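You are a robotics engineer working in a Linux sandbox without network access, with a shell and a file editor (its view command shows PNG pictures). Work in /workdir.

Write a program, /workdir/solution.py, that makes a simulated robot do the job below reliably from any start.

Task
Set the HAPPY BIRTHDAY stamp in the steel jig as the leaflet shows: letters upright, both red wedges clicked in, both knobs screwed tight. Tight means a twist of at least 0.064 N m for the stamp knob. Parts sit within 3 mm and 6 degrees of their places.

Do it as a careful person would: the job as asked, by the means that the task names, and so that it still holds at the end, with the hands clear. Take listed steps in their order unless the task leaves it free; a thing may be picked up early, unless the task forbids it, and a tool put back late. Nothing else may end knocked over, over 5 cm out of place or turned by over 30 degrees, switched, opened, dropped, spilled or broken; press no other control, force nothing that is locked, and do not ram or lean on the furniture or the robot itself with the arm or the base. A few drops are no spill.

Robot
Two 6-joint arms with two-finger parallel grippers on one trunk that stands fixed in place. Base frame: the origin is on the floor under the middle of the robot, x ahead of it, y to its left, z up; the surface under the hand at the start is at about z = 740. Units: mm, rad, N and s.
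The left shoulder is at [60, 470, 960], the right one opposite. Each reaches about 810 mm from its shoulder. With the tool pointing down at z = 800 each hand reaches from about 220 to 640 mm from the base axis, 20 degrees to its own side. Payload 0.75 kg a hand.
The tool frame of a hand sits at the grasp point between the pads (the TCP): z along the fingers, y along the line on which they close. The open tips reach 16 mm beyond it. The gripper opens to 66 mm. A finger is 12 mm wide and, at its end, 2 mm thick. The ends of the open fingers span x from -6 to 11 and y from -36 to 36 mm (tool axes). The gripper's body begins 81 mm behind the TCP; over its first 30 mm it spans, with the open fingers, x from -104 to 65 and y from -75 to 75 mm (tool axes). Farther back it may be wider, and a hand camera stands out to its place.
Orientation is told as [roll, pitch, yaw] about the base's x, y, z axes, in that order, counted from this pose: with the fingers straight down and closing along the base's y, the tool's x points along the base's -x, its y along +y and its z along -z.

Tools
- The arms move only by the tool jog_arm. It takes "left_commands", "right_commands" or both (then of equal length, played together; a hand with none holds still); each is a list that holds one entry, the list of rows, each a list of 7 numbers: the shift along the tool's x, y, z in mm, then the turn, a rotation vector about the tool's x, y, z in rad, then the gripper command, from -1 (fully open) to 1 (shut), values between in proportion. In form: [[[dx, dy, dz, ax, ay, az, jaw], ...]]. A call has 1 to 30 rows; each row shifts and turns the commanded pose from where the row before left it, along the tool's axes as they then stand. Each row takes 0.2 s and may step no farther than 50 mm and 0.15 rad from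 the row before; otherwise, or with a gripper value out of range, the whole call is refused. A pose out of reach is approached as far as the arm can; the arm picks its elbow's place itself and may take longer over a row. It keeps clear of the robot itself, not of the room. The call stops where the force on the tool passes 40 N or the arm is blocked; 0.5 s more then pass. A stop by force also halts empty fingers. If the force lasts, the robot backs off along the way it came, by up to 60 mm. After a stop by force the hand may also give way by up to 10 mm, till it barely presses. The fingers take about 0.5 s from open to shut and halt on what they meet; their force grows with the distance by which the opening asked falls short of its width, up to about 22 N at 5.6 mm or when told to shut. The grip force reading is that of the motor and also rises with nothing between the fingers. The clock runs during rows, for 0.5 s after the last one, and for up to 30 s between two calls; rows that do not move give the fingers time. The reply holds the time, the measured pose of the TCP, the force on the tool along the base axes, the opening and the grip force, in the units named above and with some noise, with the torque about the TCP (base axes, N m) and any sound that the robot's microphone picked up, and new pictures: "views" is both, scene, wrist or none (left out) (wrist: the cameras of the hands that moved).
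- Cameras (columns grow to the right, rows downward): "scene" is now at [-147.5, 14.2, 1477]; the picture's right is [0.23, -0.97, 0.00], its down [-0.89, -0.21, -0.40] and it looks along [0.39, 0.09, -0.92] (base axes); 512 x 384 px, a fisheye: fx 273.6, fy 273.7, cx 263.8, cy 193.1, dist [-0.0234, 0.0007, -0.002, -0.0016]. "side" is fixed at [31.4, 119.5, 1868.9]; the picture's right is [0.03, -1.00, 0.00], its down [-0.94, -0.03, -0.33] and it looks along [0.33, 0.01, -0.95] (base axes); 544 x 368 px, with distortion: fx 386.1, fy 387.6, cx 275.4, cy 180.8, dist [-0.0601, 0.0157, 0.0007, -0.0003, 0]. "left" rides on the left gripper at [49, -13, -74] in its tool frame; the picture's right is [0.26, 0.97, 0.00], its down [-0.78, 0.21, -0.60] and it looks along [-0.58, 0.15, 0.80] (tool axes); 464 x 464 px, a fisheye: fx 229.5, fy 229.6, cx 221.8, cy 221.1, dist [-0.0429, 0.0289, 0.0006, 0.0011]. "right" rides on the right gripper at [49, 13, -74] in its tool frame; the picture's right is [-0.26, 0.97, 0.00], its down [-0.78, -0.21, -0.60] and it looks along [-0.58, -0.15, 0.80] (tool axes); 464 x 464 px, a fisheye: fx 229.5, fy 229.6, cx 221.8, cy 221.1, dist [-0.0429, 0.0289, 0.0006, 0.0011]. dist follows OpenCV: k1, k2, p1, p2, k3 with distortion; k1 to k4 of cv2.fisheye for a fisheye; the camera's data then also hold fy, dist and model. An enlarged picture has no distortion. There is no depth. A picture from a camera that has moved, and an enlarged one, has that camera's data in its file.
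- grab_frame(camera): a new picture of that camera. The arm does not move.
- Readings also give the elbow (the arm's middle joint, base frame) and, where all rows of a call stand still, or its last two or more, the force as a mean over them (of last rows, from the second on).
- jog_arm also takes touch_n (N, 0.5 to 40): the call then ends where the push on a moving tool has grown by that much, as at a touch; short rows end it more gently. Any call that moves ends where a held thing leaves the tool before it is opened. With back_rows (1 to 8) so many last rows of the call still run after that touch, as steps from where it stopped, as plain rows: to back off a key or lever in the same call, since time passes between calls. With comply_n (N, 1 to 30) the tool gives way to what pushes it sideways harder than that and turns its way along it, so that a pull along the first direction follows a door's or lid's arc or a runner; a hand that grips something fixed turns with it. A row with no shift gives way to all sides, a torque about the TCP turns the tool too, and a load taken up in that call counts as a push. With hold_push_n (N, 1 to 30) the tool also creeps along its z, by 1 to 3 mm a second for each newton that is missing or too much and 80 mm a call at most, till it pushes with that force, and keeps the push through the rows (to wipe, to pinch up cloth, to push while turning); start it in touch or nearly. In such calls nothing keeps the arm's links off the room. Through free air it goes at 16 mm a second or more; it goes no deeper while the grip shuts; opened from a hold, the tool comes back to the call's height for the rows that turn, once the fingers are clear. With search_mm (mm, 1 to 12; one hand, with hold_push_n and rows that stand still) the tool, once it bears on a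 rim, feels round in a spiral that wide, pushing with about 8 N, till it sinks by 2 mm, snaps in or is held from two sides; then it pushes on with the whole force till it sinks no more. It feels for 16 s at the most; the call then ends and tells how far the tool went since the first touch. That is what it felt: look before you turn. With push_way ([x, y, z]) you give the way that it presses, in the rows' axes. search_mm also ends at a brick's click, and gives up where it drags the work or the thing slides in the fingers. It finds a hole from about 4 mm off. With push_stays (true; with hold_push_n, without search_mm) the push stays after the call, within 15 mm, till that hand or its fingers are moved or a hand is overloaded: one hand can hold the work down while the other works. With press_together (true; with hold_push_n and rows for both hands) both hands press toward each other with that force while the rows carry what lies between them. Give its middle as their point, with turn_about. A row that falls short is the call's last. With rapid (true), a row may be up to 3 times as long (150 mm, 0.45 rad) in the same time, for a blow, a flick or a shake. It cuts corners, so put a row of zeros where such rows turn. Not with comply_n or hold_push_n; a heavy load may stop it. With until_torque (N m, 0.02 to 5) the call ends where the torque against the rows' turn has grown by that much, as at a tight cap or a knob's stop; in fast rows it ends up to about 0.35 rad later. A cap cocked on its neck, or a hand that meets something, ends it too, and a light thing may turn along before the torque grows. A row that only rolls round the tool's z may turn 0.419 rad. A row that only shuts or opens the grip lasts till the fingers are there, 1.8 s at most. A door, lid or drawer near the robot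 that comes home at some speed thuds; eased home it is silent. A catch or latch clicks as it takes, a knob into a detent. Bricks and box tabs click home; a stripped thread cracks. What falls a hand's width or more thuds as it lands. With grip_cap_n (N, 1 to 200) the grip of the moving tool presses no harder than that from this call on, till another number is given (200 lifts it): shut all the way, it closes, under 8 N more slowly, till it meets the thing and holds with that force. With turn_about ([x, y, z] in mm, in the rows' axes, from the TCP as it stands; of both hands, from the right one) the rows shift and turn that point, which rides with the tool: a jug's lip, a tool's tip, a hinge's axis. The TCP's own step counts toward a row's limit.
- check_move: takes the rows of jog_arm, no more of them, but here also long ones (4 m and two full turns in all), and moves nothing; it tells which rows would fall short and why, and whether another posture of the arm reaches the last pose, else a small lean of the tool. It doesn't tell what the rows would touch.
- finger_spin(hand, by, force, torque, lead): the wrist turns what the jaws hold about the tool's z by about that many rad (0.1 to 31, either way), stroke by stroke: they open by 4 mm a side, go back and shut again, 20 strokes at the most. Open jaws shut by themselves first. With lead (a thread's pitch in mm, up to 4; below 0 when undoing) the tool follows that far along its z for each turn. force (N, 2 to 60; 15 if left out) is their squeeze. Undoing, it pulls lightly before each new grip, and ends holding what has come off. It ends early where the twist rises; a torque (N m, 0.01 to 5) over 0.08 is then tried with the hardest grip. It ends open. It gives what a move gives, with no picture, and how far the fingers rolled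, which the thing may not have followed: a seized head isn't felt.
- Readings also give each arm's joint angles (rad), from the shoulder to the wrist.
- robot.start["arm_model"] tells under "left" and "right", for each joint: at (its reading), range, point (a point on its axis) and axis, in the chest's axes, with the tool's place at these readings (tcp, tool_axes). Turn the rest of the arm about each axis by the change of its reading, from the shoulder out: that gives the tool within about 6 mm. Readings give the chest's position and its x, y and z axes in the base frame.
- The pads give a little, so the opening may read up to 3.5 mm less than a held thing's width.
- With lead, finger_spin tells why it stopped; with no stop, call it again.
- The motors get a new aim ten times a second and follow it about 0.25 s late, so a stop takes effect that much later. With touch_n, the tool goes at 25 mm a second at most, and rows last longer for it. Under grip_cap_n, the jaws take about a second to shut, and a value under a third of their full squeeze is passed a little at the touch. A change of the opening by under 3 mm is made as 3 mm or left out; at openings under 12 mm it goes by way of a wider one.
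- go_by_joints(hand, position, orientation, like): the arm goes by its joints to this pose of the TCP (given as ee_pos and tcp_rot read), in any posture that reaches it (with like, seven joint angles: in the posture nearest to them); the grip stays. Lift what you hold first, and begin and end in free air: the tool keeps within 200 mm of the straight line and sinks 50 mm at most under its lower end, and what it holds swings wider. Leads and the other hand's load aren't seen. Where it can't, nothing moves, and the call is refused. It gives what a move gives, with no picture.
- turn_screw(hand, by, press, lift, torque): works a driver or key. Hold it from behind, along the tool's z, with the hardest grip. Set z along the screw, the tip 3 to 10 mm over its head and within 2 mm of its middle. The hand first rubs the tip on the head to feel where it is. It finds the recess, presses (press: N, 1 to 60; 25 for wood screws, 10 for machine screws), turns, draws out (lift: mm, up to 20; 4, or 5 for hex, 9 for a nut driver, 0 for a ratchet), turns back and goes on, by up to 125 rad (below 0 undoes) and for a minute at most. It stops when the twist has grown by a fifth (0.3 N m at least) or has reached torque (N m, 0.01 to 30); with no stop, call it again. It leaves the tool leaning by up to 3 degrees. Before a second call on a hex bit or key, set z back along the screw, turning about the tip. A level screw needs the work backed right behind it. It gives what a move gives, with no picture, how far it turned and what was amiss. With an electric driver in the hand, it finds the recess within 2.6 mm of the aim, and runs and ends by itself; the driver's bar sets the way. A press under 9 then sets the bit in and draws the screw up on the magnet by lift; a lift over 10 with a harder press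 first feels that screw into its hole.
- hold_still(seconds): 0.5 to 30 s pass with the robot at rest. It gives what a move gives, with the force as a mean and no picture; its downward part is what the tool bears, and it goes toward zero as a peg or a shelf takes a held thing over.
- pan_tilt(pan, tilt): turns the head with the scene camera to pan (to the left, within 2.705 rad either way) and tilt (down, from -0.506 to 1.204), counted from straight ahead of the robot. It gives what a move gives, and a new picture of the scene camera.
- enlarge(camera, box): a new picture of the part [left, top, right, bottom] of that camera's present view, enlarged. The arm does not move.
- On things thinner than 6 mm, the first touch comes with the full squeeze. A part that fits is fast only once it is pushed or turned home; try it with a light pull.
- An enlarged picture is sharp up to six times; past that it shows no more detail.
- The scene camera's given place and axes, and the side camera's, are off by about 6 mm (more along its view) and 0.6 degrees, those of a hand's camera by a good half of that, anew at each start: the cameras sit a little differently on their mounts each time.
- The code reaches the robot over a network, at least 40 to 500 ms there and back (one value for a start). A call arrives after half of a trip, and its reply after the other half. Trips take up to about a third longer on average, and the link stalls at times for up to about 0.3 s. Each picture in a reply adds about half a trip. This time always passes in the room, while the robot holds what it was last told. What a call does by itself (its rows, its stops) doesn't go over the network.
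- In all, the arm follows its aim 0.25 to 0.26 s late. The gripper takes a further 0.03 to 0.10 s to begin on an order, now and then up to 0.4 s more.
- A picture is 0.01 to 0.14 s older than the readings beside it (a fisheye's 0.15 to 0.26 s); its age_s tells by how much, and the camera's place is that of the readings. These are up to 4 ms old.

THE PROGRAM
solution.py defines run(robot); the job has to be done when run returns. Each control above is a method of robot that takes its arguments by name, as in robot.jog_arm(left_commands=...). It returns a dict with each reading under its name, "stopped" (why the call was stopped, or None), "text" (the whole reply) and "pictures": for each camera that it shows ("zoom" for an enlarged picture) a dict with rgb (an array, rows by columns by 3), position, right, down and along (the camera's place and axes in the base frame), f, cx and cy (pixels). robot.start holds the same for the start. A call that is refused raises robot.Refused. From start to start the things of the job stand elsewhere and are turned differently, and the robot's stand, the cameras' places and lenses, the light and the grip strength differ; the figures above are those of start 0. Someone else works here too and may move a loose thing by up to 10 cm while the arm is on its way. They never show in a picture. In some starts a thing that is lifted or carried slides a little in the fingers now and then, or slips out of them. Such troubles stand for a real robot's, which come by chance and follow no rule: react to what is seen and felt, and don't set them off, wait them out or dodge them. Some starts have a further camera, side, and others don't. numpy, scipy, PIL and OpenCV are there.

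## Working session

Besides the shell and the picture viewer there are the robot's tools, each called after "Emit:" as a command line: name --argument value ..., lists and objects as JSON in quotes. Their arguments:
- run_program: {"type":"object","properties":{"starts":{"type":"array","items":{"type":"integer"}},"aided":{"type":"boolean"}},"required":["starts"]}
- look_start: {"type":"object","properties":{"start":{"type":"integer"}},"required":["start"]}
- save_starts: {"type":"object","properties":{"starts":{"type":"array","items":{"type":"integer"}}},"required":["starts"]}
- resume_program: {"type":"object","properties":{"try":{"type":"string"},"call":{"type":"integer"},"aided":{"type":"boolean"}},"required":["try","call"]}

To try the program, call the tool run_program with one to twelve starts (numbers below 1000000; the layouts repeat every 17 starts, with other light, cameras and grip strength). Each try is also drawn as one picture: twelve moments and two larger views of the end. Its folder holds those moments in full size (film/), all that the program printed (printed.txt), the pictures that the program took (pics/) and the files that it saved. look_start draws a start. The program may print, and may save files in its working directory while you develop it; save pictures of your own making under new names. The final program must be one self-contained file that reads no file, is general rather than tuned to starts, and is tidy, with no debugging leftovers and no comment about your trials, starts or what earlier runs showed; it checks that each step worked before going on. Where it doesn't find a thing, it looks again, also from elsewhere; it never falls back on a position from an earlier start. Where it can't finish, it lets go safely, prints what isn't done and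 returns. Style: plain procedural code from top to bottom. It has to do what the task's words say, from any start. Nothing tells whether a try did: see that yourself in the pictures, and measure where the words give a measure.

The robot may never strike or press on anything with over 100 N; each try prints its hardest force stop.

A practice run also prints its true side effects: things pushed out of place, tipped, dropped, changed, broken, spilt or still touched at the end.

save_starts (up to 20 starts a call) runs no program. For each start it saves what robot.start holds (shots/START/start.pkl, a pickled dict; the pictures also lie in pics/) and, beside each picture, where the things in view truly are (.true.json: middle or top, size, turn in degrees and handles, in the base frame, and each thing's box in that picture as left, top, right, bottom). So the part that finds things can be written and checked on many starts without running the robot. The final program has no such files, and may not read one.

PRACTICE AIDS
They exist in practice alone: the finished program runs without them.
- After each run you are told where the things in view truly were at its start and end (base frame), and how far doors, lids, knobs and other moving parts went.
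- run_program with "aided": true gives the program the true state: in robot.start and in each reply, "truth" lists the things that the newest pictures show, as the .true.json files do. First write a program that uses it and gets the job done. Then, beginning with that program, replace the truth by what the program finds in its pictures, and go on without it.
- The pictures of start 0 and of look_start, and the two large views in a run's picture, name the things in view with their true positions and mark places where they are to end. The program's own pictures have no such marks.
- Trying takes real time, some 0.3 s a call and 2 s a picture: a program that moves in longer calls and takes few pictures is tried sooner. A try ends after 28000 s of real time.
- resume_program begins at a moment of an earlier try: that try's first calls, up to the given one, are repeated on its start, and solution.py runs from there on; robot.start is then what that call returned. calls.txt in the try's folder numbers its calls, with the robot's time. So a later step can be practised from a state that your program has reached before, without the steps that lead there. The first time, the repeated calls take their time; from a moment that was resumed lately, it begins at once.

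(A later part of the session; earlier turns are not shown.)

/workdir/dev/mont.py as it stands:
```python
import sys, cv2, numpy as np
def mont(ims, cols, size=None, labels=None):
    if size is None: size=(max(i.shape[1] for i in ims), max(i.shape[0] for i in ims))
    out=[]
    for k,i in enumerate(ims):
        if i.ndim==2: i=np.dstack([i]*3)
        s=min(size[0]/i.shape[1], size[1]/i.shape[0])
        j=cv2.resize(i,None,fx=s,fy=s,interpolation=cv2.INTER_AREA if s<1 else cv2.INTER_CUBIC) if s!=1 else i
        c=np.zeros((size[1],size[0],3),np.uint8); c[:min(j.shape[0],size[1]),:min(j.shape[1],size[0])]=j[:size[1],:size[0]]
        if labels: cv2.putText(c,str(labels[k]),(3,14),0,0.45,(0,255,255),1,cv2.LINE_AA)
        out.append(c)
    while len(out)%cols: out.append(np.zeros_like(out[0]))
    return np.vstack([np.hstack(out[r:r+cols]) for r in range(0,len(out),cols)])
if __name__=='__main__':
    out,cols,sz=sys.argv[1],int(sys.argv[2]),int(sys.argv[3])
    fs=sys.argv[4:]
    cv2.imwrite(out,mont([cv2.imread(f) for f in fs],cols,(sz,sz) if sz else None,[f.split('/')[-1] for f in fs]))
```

```bash
cd /workdir && cat src/pc_steps.py src/pz_main.py; cat dev/hook.py dev/hook2.py
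```

```text
# ---------------------------------------------------------------- the leaflet's steps

SLOT_SLACK = 7.5
THREAD_TOP, PITCH, STROKE_STEP = 23.0, 1.0, 0.1
KNOB_SPREAD = (1, 1, 2, 1.5, 1.5, 0.1)


def fetch_hemmed_in(cell):
    """Move out those parts that the hands could no longer get at once the jig is filled."""
    for name, sign in PARTS:
        for thing in find(cell, name, sign):
            boxes = obstacles(cell, *[other for other in loose(cell) if other.sign not in cell.homes])
            boxes += boxes_of([thing_of(FINISHED, raised(cell.jig.pose, JIG_HEIGHT))])
            if thing.kind is not FRAME and pick_costs(cell, thing, boxes)[0].min() > 6:
                put_down(cell, *bring(cell, [thing]))


def sits_at(pose, place, slack, degrees=5.0):
    """Whether a pose is within a slack along each axis, and within some degrees, of a place."""
    error = inv(place) @ pose
    return (np.abs(origin(error)) < slack).all() and norm(turn_of(error)) < degrees * DEG


def lower_into(cell, arm, tool, rim, way):
    """Lower the load from just above a rim to its place, feeling to and fro along a way where it meets the rim."""
    glide(cell, arm, raised(tool, rim - 5), stride=2.5)
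    for reach in (1.5, 2.5, 3.5, 0):
        if miss(arm, tool)[2] > 2.5 - rim:
            glide(cell, arm, raised(tool, -1), stride=4, touching=True)
            return miss(arm, tool)[2] > -2
        if reach:
            glide(cell, arm, *[rigid(share * reach * way) @ raised(tool, rim - 5) for share in (1, -1, 0)],
                  stride=0.8, touching=True)
    return False


def set_frame(cell):
    arm, goal = bring(cell, find(cell, 'frame'), raised(cell.jig.pose, JIG_HEIGHT))
    frame = arm.load
    travel(cell, arm, raised(goal @ inv(arm.hold), 45))
    for tries in range(3):
        check_load(cell, arm)
        check_room(cell, arm, goal)
        tool = goal @ inv(arm.hold)
        glide(cell, arm, raised(tool, 25), raised(tool, 16))
        settle(cell, arm, raised(tool, 12), 1.0)
        if lower_into(cell, arm, tool, 8, Y if tries == 1 else X):
            break
        glide(cell, arm, raised(tool, 25), touching=True)
    else:
        raise Trouble('the frame does not go into the jig')
    let_go(cell, arm)
    frame.pose = goal
    seen = measure(cell, arm, view_on(cell, arm, frame), frame, (2, 2, 2, 1, 1, 1))
    if not seen or not sits_at(frame.pose, goal, (4, 4, 3), 2.5):
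        raise doubt(frame, 'does not sit in the jig')
    frame.set = True
    cell.frame, cell.seat = frame, rigid((*origin(frame.pose)[:2], goal[2, 3]), heading(frame.pose) * Z)


def see_frame(cell, arm, view):
    cell.frame.pose = cell.seat
    if not measure(cell, arm, view, cell.frame, (1.5, 1.5, 1.5, 0.3, 0.3, 0.4)):
        raise Trouble('the frame is not seen in the jig')


def see_both(cell, arm):
    """Measure the load and the frame in one picture."""
    view = hand_view(cell, arm, around(carry(arm.load.pose, 8 * Z), 48))
    check_load(cell, arm, view)
    see_frame(cell, arm, view)


def see_in_frame(cell, arm, thing, place, slack, spread=(2, 1, 2, 1, 2, 2)):
    """Make sure that a part sits at a place in the frame's axes. Returns its pose in these."""
    view = hand_view(cell, arm, around(carry(cell.seat @ place, thing.kind.shape.middle), 48))
    see_frame(cell, arm, view)
    thing.pose = cell.frame.pose @ place
    seen = measure(cell, arm, view, thing, spread, cell.frame.pose) and not misread(view, thing)
    say('  IN FRAME', origin(inv(cell.frame.pose) @ thing.pose) - origin(place), turn_of(inv(cell.frame.pose @ place) @ thing.pose) / DEG)
    if seen and sits_at(thing.pose, cell.frame.pose @ place, slack):
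        return inv(cell.frame.pose) @ thing.pose
    thing.pose = cell.frame.pose @ place
    if thing.set and cell.failures < 2:
        raise Trouble(f'the {thing.kind.name} is not seen in its place')
    raise doubt(thing, 'does not sit in its place')


def slot_costs(kind, height, least, best, most):
    """Further costs for the grasps that put a part into a slot.

    The right hand does it, closing across the slot and leaning in from the arrows' end.
    """
    lean = np.arctan2(-kind.grasps[:, 0, 2], -kind.grasps[:, 2, 2]) / DEG
    fine = ((np.abs(kind.grasps[:, 1, 1]) > 0.9) & (np.abs(carry(kind.grasps, FINGERTIP)[:, 2] - height) < 1)
            & (lean > least) & (lean < most) & ((kind.grasps[:, 0, 0] > 0) | (kind is WEDGE)))
    return [np.full(len(lean), np.inf), np.where(fine, ((lean - best) / 25) ** 2, np.inf)]


def enter_slot(cell, arm, place):
    """Put the load into a slot at a place in the frame's axes. Returns the tool's pose for that place.

    The load goes in tilted, its low edge first. That edge slides to the slot's wall, and then the load is righted.
    """
    def tool_for(height, shift=0.0, tilt=0.0):
        edge = rigid(origin(place) - 10 * Y)
        tilted = edge @ rigid((0, shift, height), tilt * DEG * X) @ inv(edge)
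        return cell.frame.pose @ tilted @ place @ inv(arm.hold)

    travel(cell, arm, tool_for(48))
    for _ in range(3):
        for height in (10, 5):
            see_both(cell, arm)
            check_room(cell, arm, cell.frame.pose @ place)
            settle(cell, arm, tool_for(FRAME_HEIGHT + height, 1.8, 6), 1.8, origin(arm.hold))
        glide(cell, arm, tool_for(FRAME_HEIGHT - 4.5, 1.8, 6), tool_for(FRAME_HEIGHT - 5.5, -2.5, 6),
              tool_for(FRAME_HEIGHT - 9, -1), stride=2.5)
        if miss(arm, tool_for(FRAME_HEIGHT - 4), origin(arm.hold))[2] > 0:
            glide(cell, arm, tool_for(0), stride=4, touching=True)
            if miss(arm, tool_for(4), origin(arm.hold))[2] > 0:
                return tool_for(0)
        glide(cell, arm, tool_for(FRAME_HEIGHT + 14), touching=True)
    raise Trouble(f'the {arm.load.kind.name} does not go into its slot')


def set_stamp(cell, y, number):
    """Put a row's next stamp in at the slot's free end, and slide the row along to make room for what follows."""
    row = ROWS[y]
    lengths = [24 if sign == FLOWER else 16 for sign in row] + [0]
    stamps = find(cell, 'stamp', row[number])
    entry = cell.seat @ rigid((SLOT_END - SLOT_SLACK - lengths[number] / 2, y, 0))
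    arm, goal = bring(cell, stamps, entry, slot_costs(stamps[0].kind, 23, 14, 24, 46))
    stamp, place = arm.load, inv(cell.seat) @ goal
    tool = enter_slot(cell, arm, place)
    slide = lengths[number + 1] + SLOT_SLACK
    beyond = 2 if number >= len(row) - 2 else 0
    glide(cell, arm, rigid(-(slide + beyond) * cell.frame.pose[:3, 0]) @ tool, stride=4, touching=True)
    let_go(cell, arm, 3.5)
    for k, other in enumerate(cell.rows[y]):
        other.pose = cell.seat @ rigid((SLOT_END - SLOT_SLACK - slide - sum(lengths[k:number + 1]) + lengths[k] / 2, y, 0))
    see_in_frame(cell, arm, stamp, rigid(-slide * X) @ place, (3.5, 2.5, 2.5))
    stamp.set = True
    cell.rows[y].append(stamp)


def set_wedge(cell, y):
    """Put a wedge in at a row's end, and press it down with the shut fingers till it clicks."""
    if not (y in cell.wedges and cell.wedges[y][0].set):
        wedges = find(cell, 'wedge')
        arm, goal = bring(cell, wedges, cell.seat @ rigid((SLOT_END - SLOT_SLACK, y, 0)), slot_costs(WEDGE, 28, 20, 45, 60))
        wedge, place, cell.clicks = arm.load, inv(cell.seat) @ goal, 0
        enter_slot(cell, arm, place)
        wedge.set, wedge.pose, cell.wedges[y] = True, goal, (wedge, raised(place, 1))
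        let_go(cell, arm, 3.5)
    wedge, place = cell.wedges[y]
    if cell.clicks:
        return
    tools = rigid(carry(wedge.pose, 68 * Z)) @ slants() @ rigid(-FINGERTIP)
    arm, tool = go_to_best(cell, tools, 6 * np.arccos(-tools[:, 2, 2]))
    see_in_frame(cell, arm, wedge, place, (3.5, 2.5, 4.5))
    tool = rigid(carry(wedge.pose, 39.5 * Z) - carry(tool, FINGERTIP)) @ tool
    set_jaws(cell, arm, 0.0)
    glide(cell, arm, raised(tool, 25), raised(tool, 10))
    settle(cell, arm, raised(tool, 4), 1.5)
    reply = glide(cell, arm, raised(tool, -1))
    for force in range(5, 31, 4):
        if cell.clicks or norm(reply[arm.name + '_ft_force']) > 31:
            break
        reply = follow(cell, arm, np.tile(joints_for(arm, arm.goal), (3, 1)), push=force)
        say('PRESS', force, miss(arm, tool), reply[arm.name + '_ft_force'], turn_of(tool @ inv(arm.tool)) / DEG)
    ease(cell, arm)
    glide(cell, arm, raised(tool, 30), touching=True)
    set_jaws(cell, arm, WIDE_OPEN)
    if not cell.clicks:
        raise Trouble('the wedge has not clicked')


def mount_knob(cell, x):
    """Stand a knob on a stud."""
    knobs = find(cell, 'knob')
    by_head = np.where(KNOB.widths < 30, 0, np.inf)
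    arm, goal = bring(cell, knobs, cell.seat @ rigid((x, 0, THREAD_TOP)), [by_head, by_head])
    knob, place = arm.load, inv(cell.seat) @ raised(goal, -THREAD_TOP)

    def tool_for(height, shift=0j):
        return cell.frame.pose @ rigid((shift.real, shift.imag, height)) @ place @ inv(arm.hold)

    def is_on():
        return miss(arm, tool_for(STUD_TOP - 2.5), origin(arm.hold))[2] > 0

    travel(cell, arm, tool_for(55))
    for _ in range(4):
        for height in (8, 3):
            see_both(cell, arm)
            check_room(cell, arm, goal)
            settle(cell, arm, tool_for(STUD_TOP + height), 1.2, origin(arm.hold))
        glide(cell, arm, tool_for(THREAD_TOP - 2), stride=2.5)
        for radius in (1.2, 2.2):
            if not is_on():
                circle = [*radius * np.exp(2j * np.pi * np.arange(9) / 8), 0j]
                glide(cell, arm, *[tool_for(THREAD_TOP - 2, shift) for shift in circle], touching=True)
        if is_on():
            let_go(cell, arm)
            see_in_frame(cell, arm, knob, raised(place, THREAD_TOP), 3.0, KNOB_SPREAD)
            knob.set, cell.knobs[x] = True, knob
            return
        glide(cell, arm, tool_for(STUD_TOP + 12), touching=True)
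    raise Trouble('the knob does not go onto its stud')


def stroke_at(cell, knob, stud):
    """The arm that can best turn a knob on a stud, and its tool's poses along a clockwise stroke, in the stud's axes."""
    choices, boxes = [], obstacles(cell, knob)
    for arm, lean in itertools.product(cell.arms, range(-40, 41, 5)):
        grasps = about(Z, -STROKE_STEP * np.arange(130)) @ rigid(33 * Z, lean * DEG * Y) @ DOWN @ rigid(-FINGERTIP)
        low, high = (joints_for(arm, raised(stud, height) @ grasps) for height in (FRAME_HEIGHT, THREAD_TOP + 28))
        fine = (strain(low) < 0.65) & (strain(high) < 0.95)
        fine[fine] = arm_clearance(arm, low[fine], 44, boxes, 6) > 5
        runs, count = ndimage.label(fine[:-1] & fine[1:] & (np.abs(np.diff(low, axis=0)).max(1) < 0.3))
        for steps in (np.flatnonzero(runs == run + 1) for run in range(count)):
            spare = max(len(steps) - 30, 0) // 2
            steps = steps[spare:spare + 30]
            if len(steps) > 7:
                choices.append((abs(lean) / 12 + 20 / (len(steps) - 3) + strain(low[steps]).max(), arm, grasps[steps]))
    if not choices:
        raise Trouble('no hand can turn the knob')
    return min(choices, key=lambda choice: choice[0])[1:]


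def turn_once(cell, arm, path):
    """Grip a knob, turn it along a path till its twist rises, let go and turn back.

    Returns the turn and the twist that the wrist bore at its end.
    """
    def twist_in(reply):
        return arm.tool[:3, 2] @ reply[arm.name + '_moment']

    def reached():
        return norm(path - arm.joints, axis=1).argmin()

    settle(cell, arm, tool_at(arm, path[0]), 1.5)
    set_jaws(cell, arm, 0.0)
    if not 23 < arm.width < 31:
        raise Trouble('the fingers have not got the knob')
    reply = follow(cell, arm, path[:-4], push=4, until_torque=0.1)
    if reply['stopped']:
        reply = follow(cell, arm, np.vstack([arm.joints, path[reached() + 1:][:3]]), push=4)
    twist = -twist_in(reply)
    if twist > 0.12:
        say('  twist', twist)
        twist = min(twist, -twist_in(follow(cell, arm, np.vstack([arm.joints, path[reached() + 1:][:1]]), push=4)))
    steps = reached()
    ease(cell, arm)
    set_jaws(cell, arm, 44)
    follow(cell, arm, np.vstack([joints_for(arm, arm.goal), path[steps::-1]]))
    return steps * STROKE_STEP, twist


def set_knob(cell, x):
    """Put a knob on a stud, and turn it stroke by stroke till it is down and takes a twist well beyond the free one."""
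    if not (x in cell.knobs and cell.knobs[x].set):
        mount_knob(cell, x)
    knob, stud = cell.knobs[x], cell.seat @ rigid(x * X)
    arm, stroke = stroke_at(cell, knob, stud)
    say('STROKE', arm.name, len(stroke), np.arccos(min(1, -stroke[0, 2, 2])) / DEG)
    arm.opening = WIDE_OPEN
    travel(cell, arm, raised(stud, THREAD_TOP + 28) @ stroke[0])
    arm.opening = 44
    height, turned, twists = (inv(stud) @ knob.pose)[2, 3], 0.0, [0.05]
    while turned < 9 * 2 * np.pi and len(twists) < 120:
        height = see_in_frame(cell, arm, knob, rigid((x, 0, height)), 4.0, KNOB_SPREAD)[2, 3]
        say('  height %.2f turned %.1f twist %.2f' % (height, turned, twists[-1]))
        if height < FRAME_HEIGHT + 1.3 and twists[-1] > np.median(twists) + 0.11:
            return let_go(cell, arm)
        sunk = np.arange(len(stroke)) * STROKE_STEP * PITCH / (2 * np.pi)
        turn, twist = turn_once(cell, arm, joints_for(arm, raised(cell.frame.pose @ rigid((x, 0, height)) @ stroke, -sunk)))
        turned += turn
        twists.append(twist)
    raise Trouble('the knob does not get tight')


# ---------------------------------------------------------------- the job

def restore_spares(cell):
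    """Put back a spare stamp that the hands have moved, or that a falling part has toppled or spun round."""
    take_stock(cell)
    for stamp in loose(cell):
        home = cell.homes.get(stamp.sign)
        if home is not None and not sits_at(stamp.pose, home, 25, 22):
            if stamp.sign in cell.shifted or not upright(stamp) or sits_at(stamp.pose, home, 25, 180):
                put_down(cell, *bring(cell, [stamp], home))


def check_rows(cell):
    """Read the finished rows once more with the head camera."""
    view = head_view(cell)
    for stamp in itertools.chain(*cell.rows.values()):
        say('final', stamp.sign, likeness(view, stamp.pose, [stamp.sign], 4).max())
        if likeness(view, stamp.pose, [stamp.sign], 4).max() < 0.6:
            raise Trouble(f'the stamp {stamp.sign} is not seen in its place')


def attempt(cell, step, *arguments):
    """Try a step till it has worked, starting over with free hands and a new look after each trouble."""
    for cell.failures in range(8):
        try:
            if cell.failures:
                free_hands(cell)
            step(cell, *arguments)
            return True
        except (Trouble, cell.robot.Refused, ValueError, IndexError) as trouble:
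            say('TROUBLE', trouble, '' if isinstance(trouble, Trouble) else traceback.format_exc())
            cell.trouble, cell.unsure = str(trouble), True
    return False


def withdraw(cell):
    free_hands(cell)
    park(cell, *cell.arms)


def run(robot):
    cell = Record(robot=robot, arms=[arm_of(robot.start, name) for name in SIDES], head_error=np.eye(4),
                  bounds=((200, -640), (900, 700)), things=[], unsure=True, homes={}, shifted=set(),
                  jig=None, frame=None, seat=None, rows={y: [] for y in ROWS}, wedges={}, knobs={}, clicks=0,
                  random=np.random.default_rng(0), failures=0, trouble=None)
    steps = [('calibrating', calibrate), ('getting the parts within reach', fetch_hemmed_in),
             ('putting the frame into the jig', set_frame)]
    steps += [(f'setting {sign} in {row}', set_stamp, y, k) for y, row in ROWS.items() for k, sign in enumerate(row)]
    steps += [(f'clicking the wedge in after {row}', set_wedge, y) for y, row in ROWS.items()]
    steps += [(f'screwing the {name} knob tight', set_knob, -side * STUD_X) for name, side in SIDES.items()]
    steps += [('leaving the spare stamps as they were', restore_spares), ('checking the rows', check_rows)]
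    while steps and attempt(cell, *steps[0][1:]):
        steps.pop(0)
    if steps:
        print(f'Stopped because {cell.trouble}. Not done: ' + '; '.join(step[0] for step in steps))
    if not attempt(cell, withdraw):
        print(f'The hands are not clear because {cell.trouble}.')


# ======== development hook
import pickle, time, traceback, copy
np.set_printoptions(suppress=True, linewidth=220, precision=2)
DEV = Record(step=0, log=[], calls=0, t=0.0, moves=[], cell=None, truth=None, n=0, t0=time.time())
class _Spy:
    def __init__(s, robot): s.r = robot; s.start = robot.start; s.Refused = robot.Refused
    def __getattr__(s, name):
        f = getattr(s.r, name)
        def g(**kw):
            DEV.calls += 1
            r = f(**kw)
            DEV.t = r.get('time_s', DEV.t)
            if r.get('truth'): DEV.truth = r['truth']
            if name not in ('enlarge', 'grab_frame'): DEV.log.append((DEV.calls, name, kw, {k: v for k, v in r.items() if k not in ('pictures', 'text', 'truth')}))
            odd = [l for l in r['text'].split('\n') if not l.startswith(('stops so far', 'time_s', 'left_', 'right_', 'chest', 'head pan', 'left joints', 'right joints'))]
            if name not in ('enlarge', 'grab_frame', 'pan_tilt') and (odd or r['stopped']): say('REPLY', name, {k: v for k, v in kw.items() if 'commands' not in k}, r['stopped'], odd)
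            return r
        return g
def say(*a): print(f'[{DEV.calls} {DEV.t:.0f}s]', *a, flush=True)
def _wrap(name, after=None, before=None):
    f = globals().get(name)
    if f is None: return
    def g(*a, **k):
        b = before(*a, **k) if before else None
        r = f(*a, **k)
        if after: after(r, b, *a, **k)
        return r
    globals()[name] = g
def _keep(name, x):
    with open(name, 'wb') as f: _P(f).dump(x)
def _state(cell):
    return {k: v for k, v in vars(cell).items() if k != 'robot'}
def _adjust_before(cell, head, shots, fingers, stamps, reach):
    if reach == 50: _keep('cal.pkl', (_state(cell), head, shots, fingers, stamps, DEV.truth0))
_wrap('adjust', lambda r, b, cell, *a: say('adjust', a[-1], r, *[(arm.offsets / DEG, origin(inv(arm.nominal_mount) @ arm.mount), turn_of(inv(arm.nominal_mount) @ arm.mount) / DEG) for arm in cell.arms]) if a[-1] == 4 else None, _adjust_before)
_wrap('follow', lambda r, b, cell, arm, path, *a, **k: DEV.moves.append((arm.name, DEV.calls, *b, path[-1].copy(), arm.joints.copy(), arm.lean.copy(), len(path), bool(k), bool(arm.load))), lambda cell, arm, path, *a, **k: (arm.joints.copy(), arm.lean.copy()))
def _surveyed(r, b, view, *a):
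    things = r
    say('survey', {k: sum(t.kind.name == k for t in things) for k in ('leaflet', 'jig', 'frame', 'wedge', 'knob')}, ''.join(sorted((t.sign or '?') + ('' if upright(t) else '_') for t in things if t.kind.name == 'stamp')), [(t.kind.name, t.sign, middle_of(t).round()) for t in things if t.kind in STAMPS and not (t.sign and upright(t))])
    if DEV.truth:
        c = np.array([middle_of(t)[:2] for t in things])
        e = np.array([c[norm(c - t['centre'][:2], axis=1).argmin()] - t['centre'][:2] for t in DEV.truth if 'centre' in t])
        say('  vs truth', np.median(e, 0), np.sort(norm(e, axis=1))[-4:])
    _draw(view, [(t.kind.shape, t.pose) for t in things], [], 'survey')
_wrap('survey', _surveyed)
def _draw(view, items, screens, tag):
    im = (255 * (view.rgb[..., ::-1] / 255.) ** 0.75).astype(np.uint8).copy()
    for k, (shape, pose) in enumerate(items):
        for u in project(view, carry(pose, shape.points[edges_in_view(view, shape, pose, list(screens))])):
            cv2.circle(im, tuple(np.round(u * 16).astype(int)), 18, (0, 255, 255), -1, cv2.LINE_AA, 4)
    DEV.n += 1
    cv2.imwrite(f'v{DEV.calls:04d}_{DEV.n:03d}_{tag}.jpg', im, [cv2.IMWRITE_JPEG_QUALITY, 88])
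_wrap('head_view', before=lambda cell: setattr(DEV, 'cell', cell))
_wrap('see_fingers', lambda r, b, cell, arm: say('fingers', arm.name, len(r[0])))
import io, base64, zlib
_KINDS = dict(L=LETTER_STAMP, F=FLOWER_STAMP, FRAME=FRAME, WEDGE=WEDGE, KNOB=KNOB, JIG=JIG, LEAFLET=LEAFLET)
_KINDS['Record'] = Record
class _P(pickle.Pickler):
    def persistent_id(s, o): return next((k for k, v in _KINDS.items() if v is o), None)
    def reducer_override(s, o): return (Record, (), vars(o)) if isinstance(o, Record) else NotImplemented
class _U(pickle.Unpickler):
    def persistent_load(s, k): return _KINDS[k]
    def find_class(s, m, n): return Record if n == 'SimpleNamespace' else super().find_class(m, n)
def _dump(cell):
    for arm in cell.arms: arm.lens.rgb = np.zeros(arm.lens.rgb.shape, np.uint8)
    b = io.BytesIO(); _P(b).dump((DEV.step, DEV.calls, _state(cell))); return zlib.compress(b.getvalue())
RESUME = None #RESUME
if RESUME:
    RESUME = _U(io.BytesIO(zlib.decompress(base64.b64decode(RESUME)))).load()
    arm_of = lambda *a: None
_attempt = attempt
def attempt(cell, step, *a):
    DEV.step += 1
    if RESUME:
        if DEV.step < RESUME[0]: return True
        if DEV.step == RESUME[0]:
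            vars(cell).update(RESUME[2]); DEV.calls = RESUME[1]; DEV.cell = cell
            for arm in cell.arms: vars(arm).setdefault('push', 0.0)
            if 'experiment' in globals():
                experiment(cell); raise SystemError('experiment over')
    open('ck%04d_%02d.bin' % (DEV.calls, DEV.step), 'wb').write(_dump(cell))
    say('STEP', DEV.step, step.__name__, *a)
    return _attempt(cell, step, *a)
exec(open('/workdir/dev/hook2.py').read())
_run = run
def run(robot):
    DEV.truth0 = robot.start.get('truth')
    try:
        _run(_Spy(robot))
    except Exception:
        traceback.print_exc(file=__import__('sys').stdout)
    finally:
        say('end; real %.0f s' % (time.time() - DEV.t0))
        _keep('moves.pkl', DEV.moves); _keep('log.pkl', DEV.log)
        if DEV.cell:
            DEV.step += 1; open('ck%04d_%02d.bin' % (DEV.calls, DEV.step), 'wb').write(_dump(DEV.cell))
_fit = fit
def fit(views, shape, pose, spread, axes=None, screens=()):
    r = _fit(views, shape, pose, spread, axes, screens)
    DEV.fit = (views, shape, pose, spread, axes, screens, r)
    return r
def _measured(ok, b, cell, arm, view, thing, spread, axes=None):
    _, shape, pose, _, _, screens, (p, share) = DEV.fit
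    A = np.eye(3) if axes is None else axes[:3, :3]
    tag = thing.kind.name + (thing.sign or '').replace('*', 'f') + ('H' if thing is arm.load else '')
    say('  fit', arm.name[0], tag, 'share %.2f' % share, (carry(p, shape.middle) - carry(pose, shape.middle)) @ A, turn_of(p @ inv(pose)) @ A / DEG, 'z %.1f w %.1f' % (p[2, 3] - TABLE, arm.width))
    _draw(view, [(shape, p)], screens, tag)
    _keep(f'f{DEV.calls:04d}_{DEV.n:03d}.pkl', (cv2.imencode('.png', view.rgb)[1], {k: v for k, v in vars(view).items() if k != 'rgb'}, thing.kind.name, thing.sign, pose, spread, axes, screens, p, share))
_wrap('measure', _measured)
def _planned(m, b, cell, thing, *a):
    say('PLAN', thing.kind.name, thing.sign, origin(thing.pose)[:2].round(), m and (m.arm.name, 'tilt %.0f' % (np.arccos(-(thing.pose @ m.approach)[2, 2]) / DEG), m.width, round(float(m.gap), 1), bool(m.last), origin(m.target)[:2].round(), round(float(m.cost), 1)))
_wrap('plan_move', _planned)
_wrap('settle', lambda r, b, cell, arm, tool, tol, point=FINGERTIP: say('    settle', DEV.calls - b, miss(arm, tool, point), turn_of(tool @ inv(arm.tool)) / DEG) if DEV.calls - b > 3 else None, lambda *a: DEV.calls)
_wrap('glide', lambda r, b, cell, arm, *tools, **k: say('    glide', len(tools), 'miss', miss(arm, tools[-1], origin(arm.hold)), turn_of(tools[-1] @ inv(arm.tool)) / DEG, r[arm.name + '_ft_force']) if arm.load and (len(tools) > 2 or k.get('touching')) else None)
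_wrap('lower_into', lambda r, b, cell, arm, tool, *a: say('  LOWER', r, DEV.calls - b[0], 'before', b[1], 'after', miss(arm, tool, origin(arm.hold))), lambda cell, arm, tool, *a: (DEV.calls, miss(arm, tool, origin(arm.hold))))
def _posed(r, b, cell, views, thing):
    say('  POSE', r[0].name, 'share %.2f' % r[2], carry(r[1], r[0].shape.middle), 'was', middle_of(thing), 'axes z', r[1][2, :3], 'cpu %.0f' % (time.process_time() - b))
    for view in views: _draw(view, [(r[0].shape, r[1])], screens_near(cell, thing), 'pose')
    _keep(f'e{DEV.calls:04d}.pkl', (_state(cell), views, thing, r))
_wrap('pose_in', _posed, lambda *a: time.process_time())
_wrap('read_stamp', lambda r, b, cell, stamp, views: say('  READ', stamp.sign, '%.2f' % stamp.lead, stamp.pose[2, :3]))
_wrap('put_aside', before=lambda cell, arm: say('  ASIDE', arm.load.kind.name))
_wrap('make_room', before=lambda cell, thing: say('  MAKE ROOM', thing.kind.name, thing.sign))
```

```bash
cd /workdir && ls runs | tail -12; for r in runs/023*; do echo == $r; grep -E "STEP|TROUBLE|LOWER|IN FRAME|settle|frame" $r/printed.txt | cut -c1-200 | head -60; done
```

```text
015_start0
016_start0
017_start0
018_start0
019_start0
020_start0
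021_start0
022_start0
023_start101
023_start102
023_start103
023_start104
== runs/023_start101
[0 0s] STEP 1 calibrate
[10 10s] survey {'leaflet': 1, 'jig': 1, 'frame': 1, 'wedge': 2, 'knob': 2} **AABDEHHIKLPPRTYY []
[63 169s] STEP 2 fetch_hemmed_in
[70 169s] survey {'leaflet': 1, 'jig': 1, 'frame': 1, 'wedge': 2, 'knob': 2} **AABDEHHIKLPPRTYY []
[70 169s] STEP 3 set_frame
[70 169s] PLAN frame None [ 713. -341.] ('right', 'tilt 25', np.float64(21.0), 4.5, True, array([501., -81.]), 5.3)
[72 186s]   fit r frame share 0.84 [-0.69 -0.28  0.93] [ 0.23 -0.45  0.25] z 0.9 w 66.0
[80 202s]   fit r frameH share 0.79 [-0.47 -0.29 -0.36] [-0.48 -0.75 -0.11] z 44.6 w 20.7
[80 202s]   fit r frameH share 0.80 [ 0.01 -0.03  0.02] [0.14 0.01 0.03] z 44.6 w 20.7
[82 208s]   fit r frameH share 0.75 [0.22 0.03 0.11] [ 0.09  0.15 -0.07] z 54.2 w 20.7
[82 208s]   fit r frameH share 0.75 [0. 0. 0.] [ 0.01  0.   -0.01] z 54.2 w 20.7
[87 218s]     settle 4 [-0.44 -0.19 -0.27] [-0.17  0.18 -0.18]
[90 225s]   LOWER False 3 before [ -0.41  -0.21 -12.32] after [-1.04  0.37 -2.72]
[92 227s]   fit r frameH share 0.73 [1.51 0.1  3.77] [ 0.17  1.97 -0.17] z 27.3 w 20.7
[92 227s]   fit r frameH share 0.72 [ 0.05 -0.01  0.02] [ 0.12  0.05 -0.03] z 27.3 w 20.7
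[98 238s]     settle 5 [ 0.98 -0.21 -0.44] [ 0.14 -0.18 -0.41]
[101 245s]   LOWER False 3 before [  1.12  -0.18 -12.4 ] after [-2.34 -1.6  -5.61]
[103 247s]   fit r frameH share 0.79 [-0.16  0.15  0.07] [-0.08 -0.07 -0.08] z 31.7 w 20.7
[103 247s]   fit r frameH share 0.80 [-0.01  0.01  0.02] [-0.    0.   -0.01] z 31.7 w 20.7
[108 258s]   LOWER False 2 before [  0.59  -0.49 -12.3 ] after [-0.92  0.03 -4.51]
[109 260s] TROUBLE the frame does not go into the jig 
[111 264s]   ASIDE frame
[112 264s]   fit r frameH share 0.80 [ 0.08 -0.15 -0.03] [-0.63 -0.07  0.17] z 51.0 w 20.7
[131 298s] survey {'leaflet': 0, 'jig': 0, 'frame': 1, 'wedge': 2, 'knob': 2} **AABDEHHIKLPPRTYY []
[131 298s] PLAN frame None [ 322. -128.] ('right', 'tilt 0', np.float64(21.0), 4.5, True, array([501., -81.]), 3.8)
[133 314s]   fit r frame share 0.68 [ 0.25 -0.93 -1.79] [0.06 0.08 0.1 ] z -1.9 w 65.7
[142 332s]   fit r frameH share 0.72 [-0.54 -0.41  0.02] [ 0.62 -0.12 -0.06] z 48.8 w 20.7
[142 332s]   fit r frameH share 0.74 [ 0.01  0.   -0.02] [ 0.12 -0.04  0.01] z 48.9 w 20.7
[144 339s]   fit r frameH share 0.77 [0.21 0.12 3.98] [-0.42 -1.82  0.11] z 50.3 w 20.7
[144 339s]   fit r frameH share 0.78 [0.01 0.02 0.03] [ 0.01 -0.02 -0.01] z 50.2 w 20.7
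[150 351s]     settle 5 [ 0.1   0.06 -0.42] [-0.11 -0.07 -0.26]
[152 355s]   LOWER True 2 before [  0.18   0.05 -12.45] after [-0.02 -0.38  0.15]
[157 363s]   fit r frame share 0.88 [ 0.5   0.36 -0.92] [-0.4  -0.36  0.2 ] z 7.1 w 65.7
== runs/023_start102
[0 0s] STEP 1 calibrate
[10 8s] survey {'leaflet': 1, 'jig': 1, 'frame': 1, 'wedge': 2, 'knob': 2} **AABDEHHIKLPPRTYY []
[66 140s] STEP 2 fetch_hemmed_in
[73 140s] survey {'leaflet': 1, 'jig': 1, 'frame': 1, 'wedge': 2, 'knob': 2} **AABDEHHIKLPPRTYY []
[73 140s] STEP 3 set_frame
[73 140s] PLAN frame None [ 586. -188.] ('right', 'tilt 10', np.float64(21.0), 4.5, True, array([452., -37.]), 4.6)
[75 154s]   fit r frame share 0.79 [0.23 2.3  1.82] [-0.51 -0.52  0.38] z 1.6 w 66.0
[82 165s]   fit r frameH share 0.92 [-0.07 -1.36 -0.16] [ 0.34 -0.39 -0.02] z 45.8 w 20.6
[84 168s]   fit r frameH share 0.85 [ 0.01  0.03 -0.11] [-0.36  0.03  0.02] z 56.8 w 20.6
[89 177s]   LOWER False 3 before [ -0.5   -0.08 -11.58] after [ 0.3  -2.11 -2.6 ]
[91 179s]   fit r frameH share 0.78 [ 0.04 -0.04  0.11] [-0.43 -0.19 -0.59] z 26.4 w 20.6
[91 179s]   fit r frameH share 0.77 [-0.02 -0.01 -0.01] [-0.08  0.   -0.02] z 26.4 w 20.6
[99 198s]   LOWER False 5 before [ -0.55   0.77 -11.82] after [-0.54 -2.61 -3.12]
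[101 200s]   fit r frameH share 0.78 [-0.02 -0.13  0.27] [-0.25 -0.77 -0.18] z 29.2 w 20.6
[101 200s]   fit r frameH share 0.78 [-0.   -0.02 -0.01] [-0.06 -0.01 -0.02] z 29.2 w 20.6
[108 212s]   LOWER False 3 before [ -0.76   0.11 -12.43] after [ 0.08 -1.99 -2.48]
[109 214s] TROUBLE the frame does not go into the jig 
[111 216s]   ASIDE frame
[112 216s]   fit r frameH share 0.76 [ 0.17 -0.03 -0.03] [-0.53  0.3  -0.37] z 46.9 w 20.6
[112 216s]   fit r frameH share 0.76 [-0.03 -0.02 -0.02] [-0.12  0.02 -0.02] z 46.9 w 20.6
[129 238s] survey {'leaflet': 0, 'jig': 0, 'frame': 1, 'wedge': 2, 'knob': 2} **AABDEHHIKLPPRTYY []
[129 238s] PLAN frame None [ 532. -421.] ('right', 'tilt 0', np.float64(21.0), 4.5, True, array([452., -37.]), 3.7)
[131 251s]   fit r frame share 0.92 [2.47 2.98 2.08] [-0.89  0.04  0.53] z 1.9 w 65.8
[138 262s]   fit r frameH share 0.89 [ 0.92 -1.38 -0.12] [ 0.3   0.09 -0.34] z 48.7 w 20.6
[140 266s]   fit r frameH share 0.76 [-0.35 -0.08 -0.06] [ 0.03 -0.13  0.06] z 46.6 w 20.6
[140 266s]   fit r frameH share 0.76 [-0.   -0.01  0.  ] [-0.01  0.    0.01] z 46.6 w 20.6
[146 274s]     settle 5 [-1.21 -1.1  -1.23] [-0.17  0.26  0.06]
[150 287s]   LOWER False 4 before [ -1.26  -1.12 -13.27] after [ 0.54 -2.36 -6.16]
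[152 289s]   fit r frameH share 0.77 [-0.38 -0.1   0.97] [ 0.04 -2.72 -0.28] z 28.4 w 20.6
[152 289s]   fit r frameH share 0.78 [ 0.47  0.04 -0.14] [-0.12 -0.18 -0.1 ] z 28.5 w 20.6
[158 299s]   LOWER False 3 before [  0.42   0.24 -11.75] after [-0.   -3.13 -2.3 ]
[160 301s]   fit r frameH share 0.77 [ 0.08 -0.06  0.35] [ 0.02 -1.01 -0.08] z 30.1 w 20.6
[160 301s]   fit r frameH share 0.77 [-0.04  0.01  0.01] [ 0.01 -0.   -0.  ] z 30.1 w 20.6
[166 317s]   LOWER False 4 before [  0.21   0.25 -12.5 ] after [ 0.62 -2.03 -5.84]
[167 319s] TROUBLE the frame does not go into the jig 
[169 322s]   ASIDE frame
[170 322s]   fit r frameH share 0.81 [-0.13  0.03  0.53] [-0.37 -2.53 -0.14] z 49.6 w 20.6
[186 342s] survey {'leaflet': 0, 'jig': 0, 'frame': 1, 'wedge': 2, 'knob': 2} **AABDEHHIKLPPRTYY []
[186 342s] PLAN frame None [ 508. -450.] ('right', 'tilt 0', np.float64(21.0), 4.5, True, array([452., -37.]), 3.9)
[188 355s]   fit r frame share 0.92 [2.2  3.   2.17] [-0.97 -0.06  0.49] z 2.0 w 65.8
[196 368s]   fit r frameH share 0.89 [ 1.48 -1.31 -0.68] [-0.04  0.21 -0.25] z 49.2 w 20.6
[198 372s]   fit r frameH share 0.76 [-0.18 -0.13  0.06] [0.08 0.07 0.16] z 44.0 w 20.6
[198 372s]   fit r frameH share 0.76 [-0.01 -0.01  0.01] [0.01 0.01 0.01] z 44.0 w 20.6
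[204 388s]   LOWER False 4 before [ -0.67   0.33 -11.39] after [ 0.61 -2.17 -5.83]
[206 390s]   fit r frameH share 0.76 [-0.61 -0.06  0.97] [-0.03 -2.46 -0.41] z 29.6 w 20.6
[206 390s]   fit r frameH share 0.78 [ 0.67  0.03 -0.12] [-0.14 -0.19 -0.1 ] z 29.8 w 20.6
[213 408s]   LOWER False 4 before [ -0.1   -0.65 -11.88] after [-0.49 -0.99 -6.17]
[215 409s]   fit r frameH share 0.78 [-0.12  0.04  0.59] [ 0.09 -2.76 -0.21] z 28.3 w 20.6
[215 409s]   fit r frameH share 0.77 [0.03 0.01 0.  ] [ 0.03 -0.03 -0.01] z 28.3 w 20.6
[222 427s]   LOWER False 4 before [  0.09   0.24 -12.56] after [ 0.25 -2.17 -5.99]
[223 429s] TROUBLE the frame does not go into the jig 
[225 432s]   ASIDE frame
[226 432s]   fit r frameH share 0.81 [ 0.07 -0.18  0.76] [-0.37 -2.71 -0.09] z 51.9 w 20.6
[242 452s] survey {'leaflet': 0, 'jig': 0, 'frame': 1, 'wedge': 2, 'knob': 2} **AABDEHHIKLPPRTYY []
[242 452s] PLAN frame None [ 523. -417.] ('right', 'tilt 5', np.float64(21.0), 4.5, True, array([452., -37.]), 4.1)
[244 464s]   fit r frame share 0.83 [ 1.22 -2.16  1.93] [0.82 0.56 0.62] z 1.8 w 65.8
[251 475s]   fit r frameH share 0.84 [ 1.17 -1.46 -0.5 ] [-0.21 -0.26 -0.26] z 48.6 w 20.6
[253 479s]   fit r frameH share 0.81 [ 0.13 -0.16  0.24] [0.08 0.2  0.13] z 49.6 w 20.6
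[259 487s] TROUBLE the right hand does not get where it is sent 
[261 490s]   ASIDE frame
== runs/023_start103
[0 0s] STEP 1 calibrate
[10 10s] survey {'leaflet': 1, 'jig': 1, 'frame': 1, 'wedge': 2, 'knob': 2} **AABDEHHIKLPPRTYY []
[66 172s] STEP 2 fetch_hemmed_in
[73 172s] survey {'leaflet': 1, 'jig': 1, 'frame': 1, 'wedge': 2, 'knob': 2} **AABDEHHIKLPPRTYY []
[73 172s] STEP 3 set_frame
[73 172s] PLAN frame None [ 719. -395.] ('right', 'tilt 20', np.float64(21.0), 4.5, True, array([460., -33.]), 5.1)
[75 190s]   fit r frame share 0.80 [-0.91  0.43  2.49] [ 0.09 -0.06  0.15] z 2.6 w 66.0
[82 204s]     settle 4 [-0.42  0.21  0.73] [ 0.28  0.19 -0.3 ]
[85 208s]   fit r frameH share 0.81 [-0.37  0.06 -0.5 ] [0.35 0.57 0.18] z 45.0 w 20.9
[88 220s]   fit r frameH share 0.85 [-0.18 -0.15 -0.13] [-0.08 -0.21  0.09] z 51.2 w 20.9
[93 230s]   LOWER True 2 before [ -0.28   0.12 -12.7 ] after [-0.29 -1.17 -0.15]
[98 238s]   fit r frame share 0.85 [ 0.73  0.9  -0.16] [-0.6  -0.51  0.  ] z 8.0 w 66.0
[98 238s] STEP 4 set_stamp 21.0 0
[110 265s]   fit r frame share 0.98 [-0.28 -0.49 -0.62] [-0.07 -0.31  0.03] z 7.5 w 19.0
[113 269s]   fit r frame share 0.96 [-0.18 -0.48 -0.61] [-0.   -0.46  0.1 ] z 7.5 w 19.0
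[122 287s]   fit r frame share 0.94 [-0.19 -0.61 -0.78] [-0.17 -0.33  0.15] z 7.3 w 66.0
[122 287s]   IN FRAME [4.19 0.49 1.08] [ 0.55 -0.11 -0.46]
[122 287s] TROUBLE the stamp does not sit in its place 
[130 294s] survey {'leaflet': 0, 'jig': 0, 'frame': 0, 'wedge': 2, 'knob': 2} *AABDEHHIKLPPRTYY []
[132 309s] survey {'leaflet': 0, 'jig': 0, 'frame': 0, 'wedge': 0, 'knob': 0}  []
[134 315s] survey {'leaflet': 0, 'jig': 0, 'frame': 0, 'wedge': 0, 'knob': 0}  []
[136 319s] survey {'leaflet': 0, 'jig': 0, 'frame': 0, 'wedge': 0, 'knob': 0}  []
[138 323s] survey {'leaflet': 0, 'jig': 0, 'frame': 0, 'wedge': 0, 'knob': 0}  []
[141 334s] survey {'leaflet': 0, 'jig': 0, 'frame': 0, 'wedge': 0, 'knob': 0}  []
[143 338s] survey {'leaflet': 0, 'jig': 0, 'frame': 0, 'wedge': 0, 'knob': 0}  []
[146 346s] survey {'leaflet': 0, 'jig': 0, 'frame': 0, 'wedge': 0, 'knob': 0} ??_?_?_?_?_ [('stamp', None, array([ 281., -449.,  752.])), ('stamp', None, array([ 830., -174.,  758.])), ('stamp', None,
== runs/023_start104
[0 0s] STEP 1 calibrate
[10 10s] survey {'leaflet': 1, 'jig': 1, 'frame': 1, 'wedge': 2, 'knob': 2} **AABDEHHIKLPPRTYY []
[65 159s] STEP 2 fetch_hemmed_in
[72 159s] survey {'leaflet': 1, 'jig': 1, 'frame': 1, 'wedge': 2, 'knob': 2} **AABDEHHIKLPPRTYY []
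[72 159s] STEP 3 set_frame
[72 159s] PLAN frame None [279. -64.] ('right', 'tilt 0', np.float64(21.0), 4.5, True, array([445., -31.]), 3.6)
[74 173s]   fit r frame share 0.83 [ 0.72 -1.27  0.51] [0.26 0.14 0.16] z 0.8 w 66.0
[81 184s]   fit r frameH share 0.89 [-0.14 -0.24 -0.75] [ 0.07 -0.11 -0.01] z 48.4 w 20.7
[83 191s]   fit r frameH share 0.83 [-0.11 -0.01  0.07] [ 0.15 -0.26  0.01] z 53.2 w 20.7
[89 199s] TROUBLE the right hand does not get where it is sent 
[91 203s]   ASIDE frame
[92 203s]   fit r frameH share 0.82 [0.22 0.18 0.24] [ 0.07 -0.29 -0.02] z 49.1 w 20.7
[108 226s] survey {'leaflet': 0, 'jig': 0, 'frame': 1, 'wedge': 2, 'knob': 2} **AABDEHHIKLPPRTYY []
[108 226s] PLAN frame None [316. -81.] ('right', 'tilt 0', np.float64(21.0), 4.5, True, array([445., -31.]), 3.6)
[110 239s]   fit r frame share 0.82 [ 0.36 -1.33 -0.24] [0.18 0.09 0.28] z 0.1 w 65.8
[121 256s]   fit r frameH share 0.92 [ 0.94  0.   -0.48] [0.09 0.15 0.53] z 49.1 w 20.7
[123 262s]   fit r frameH share 0.81 [0.01 0.06 0.11] [-0.   -0.21 -0.12] z 52.7 w 20.7
[128 270s]   LOWER False 2 before [ -0.19  -0.39 -12.29] after [-0.11  0.49 -3.62]
[130 272s]   fit r frameH share 0.81 [ 0.06 -0.01  0.42] [ 0.23 -1.56 -0.09] z 29.0 w 20.7
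[136 280s] TROUBLE the right hand does not get where it is sent 
[138 283s]   ASIDE frame
[139 283s]   fit r frameH share 0.82 [ 0.16 -0.05 -0.  ] [-0.08 -0.   -0.05] z 48.2 w 20.7
[155 307s] survey {'leaflet': 0, 'jig': 0, 'frame': 1, 'wedge': 2, 'knob': 2} **AABDEHHIKLPPRTYY []
[155 307s] PLAN frame None [ 316. -159.] ('right', 'tilt 0', np.float64(21.0), 4.5, True, array([445., -31.]), 3.8)
[157 319s]   fit r frame share 0.82 [ 0.73 -1.2   0.37] [0.15 0.17 0.2 ] z 0.6 w 65.8
[165 331s]     settle 5 [-1.34 -0.16  0.12] [-0.05  0.12  0.11]
[168 335s]   fit r frameH share 0.89 [ 0.14 -0.23  0.04] [ 0.24 -0.28  0.08] z 50.0 w 20.7
[170 342s]   fit r frameH share 0.82 [-0.11  0.18  0.06] [-0.06 -0.1  -0.03] z 50.2 w 20.7
[174 348s]   LOWER True 2 before [  0.57   0.44 -11.56] after [-0.18 -0.36 -0.6 ]
[179 356s]   fit r frame share 0.83 [0.43 0.17 0.65] [-0.17  0.08 -0.15] z 9.0 w 65.8
```

```bash
cd /workdir && ls runs/023_start103/*survey* && python3 dev/mont.py /tmp/m.png 4 450 runs/023_start103/v013[2468]*survey.jpg runs/023_start103/v014*survey.jpg
```

```text
runs/023_start103/v0010_001_survey.jpg
runs/023_start103/v0073_002_survey.jpg
runs/023_start103/v0130_017_survey.jpg
runs/023_start103/v0132_018_survey.jpg
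runs/023_start103/v0134_019_survey.jpg
runs/023_start103/v0136_020_survey.jpg
runs/023_start103/v0138_021_survey.jpg
runs/023_start103/v0141_022_survey.jpg
runs/023_start103/v0143_023_survey.jpg
runs/023_start103/v0146_024_survey.jpg
```

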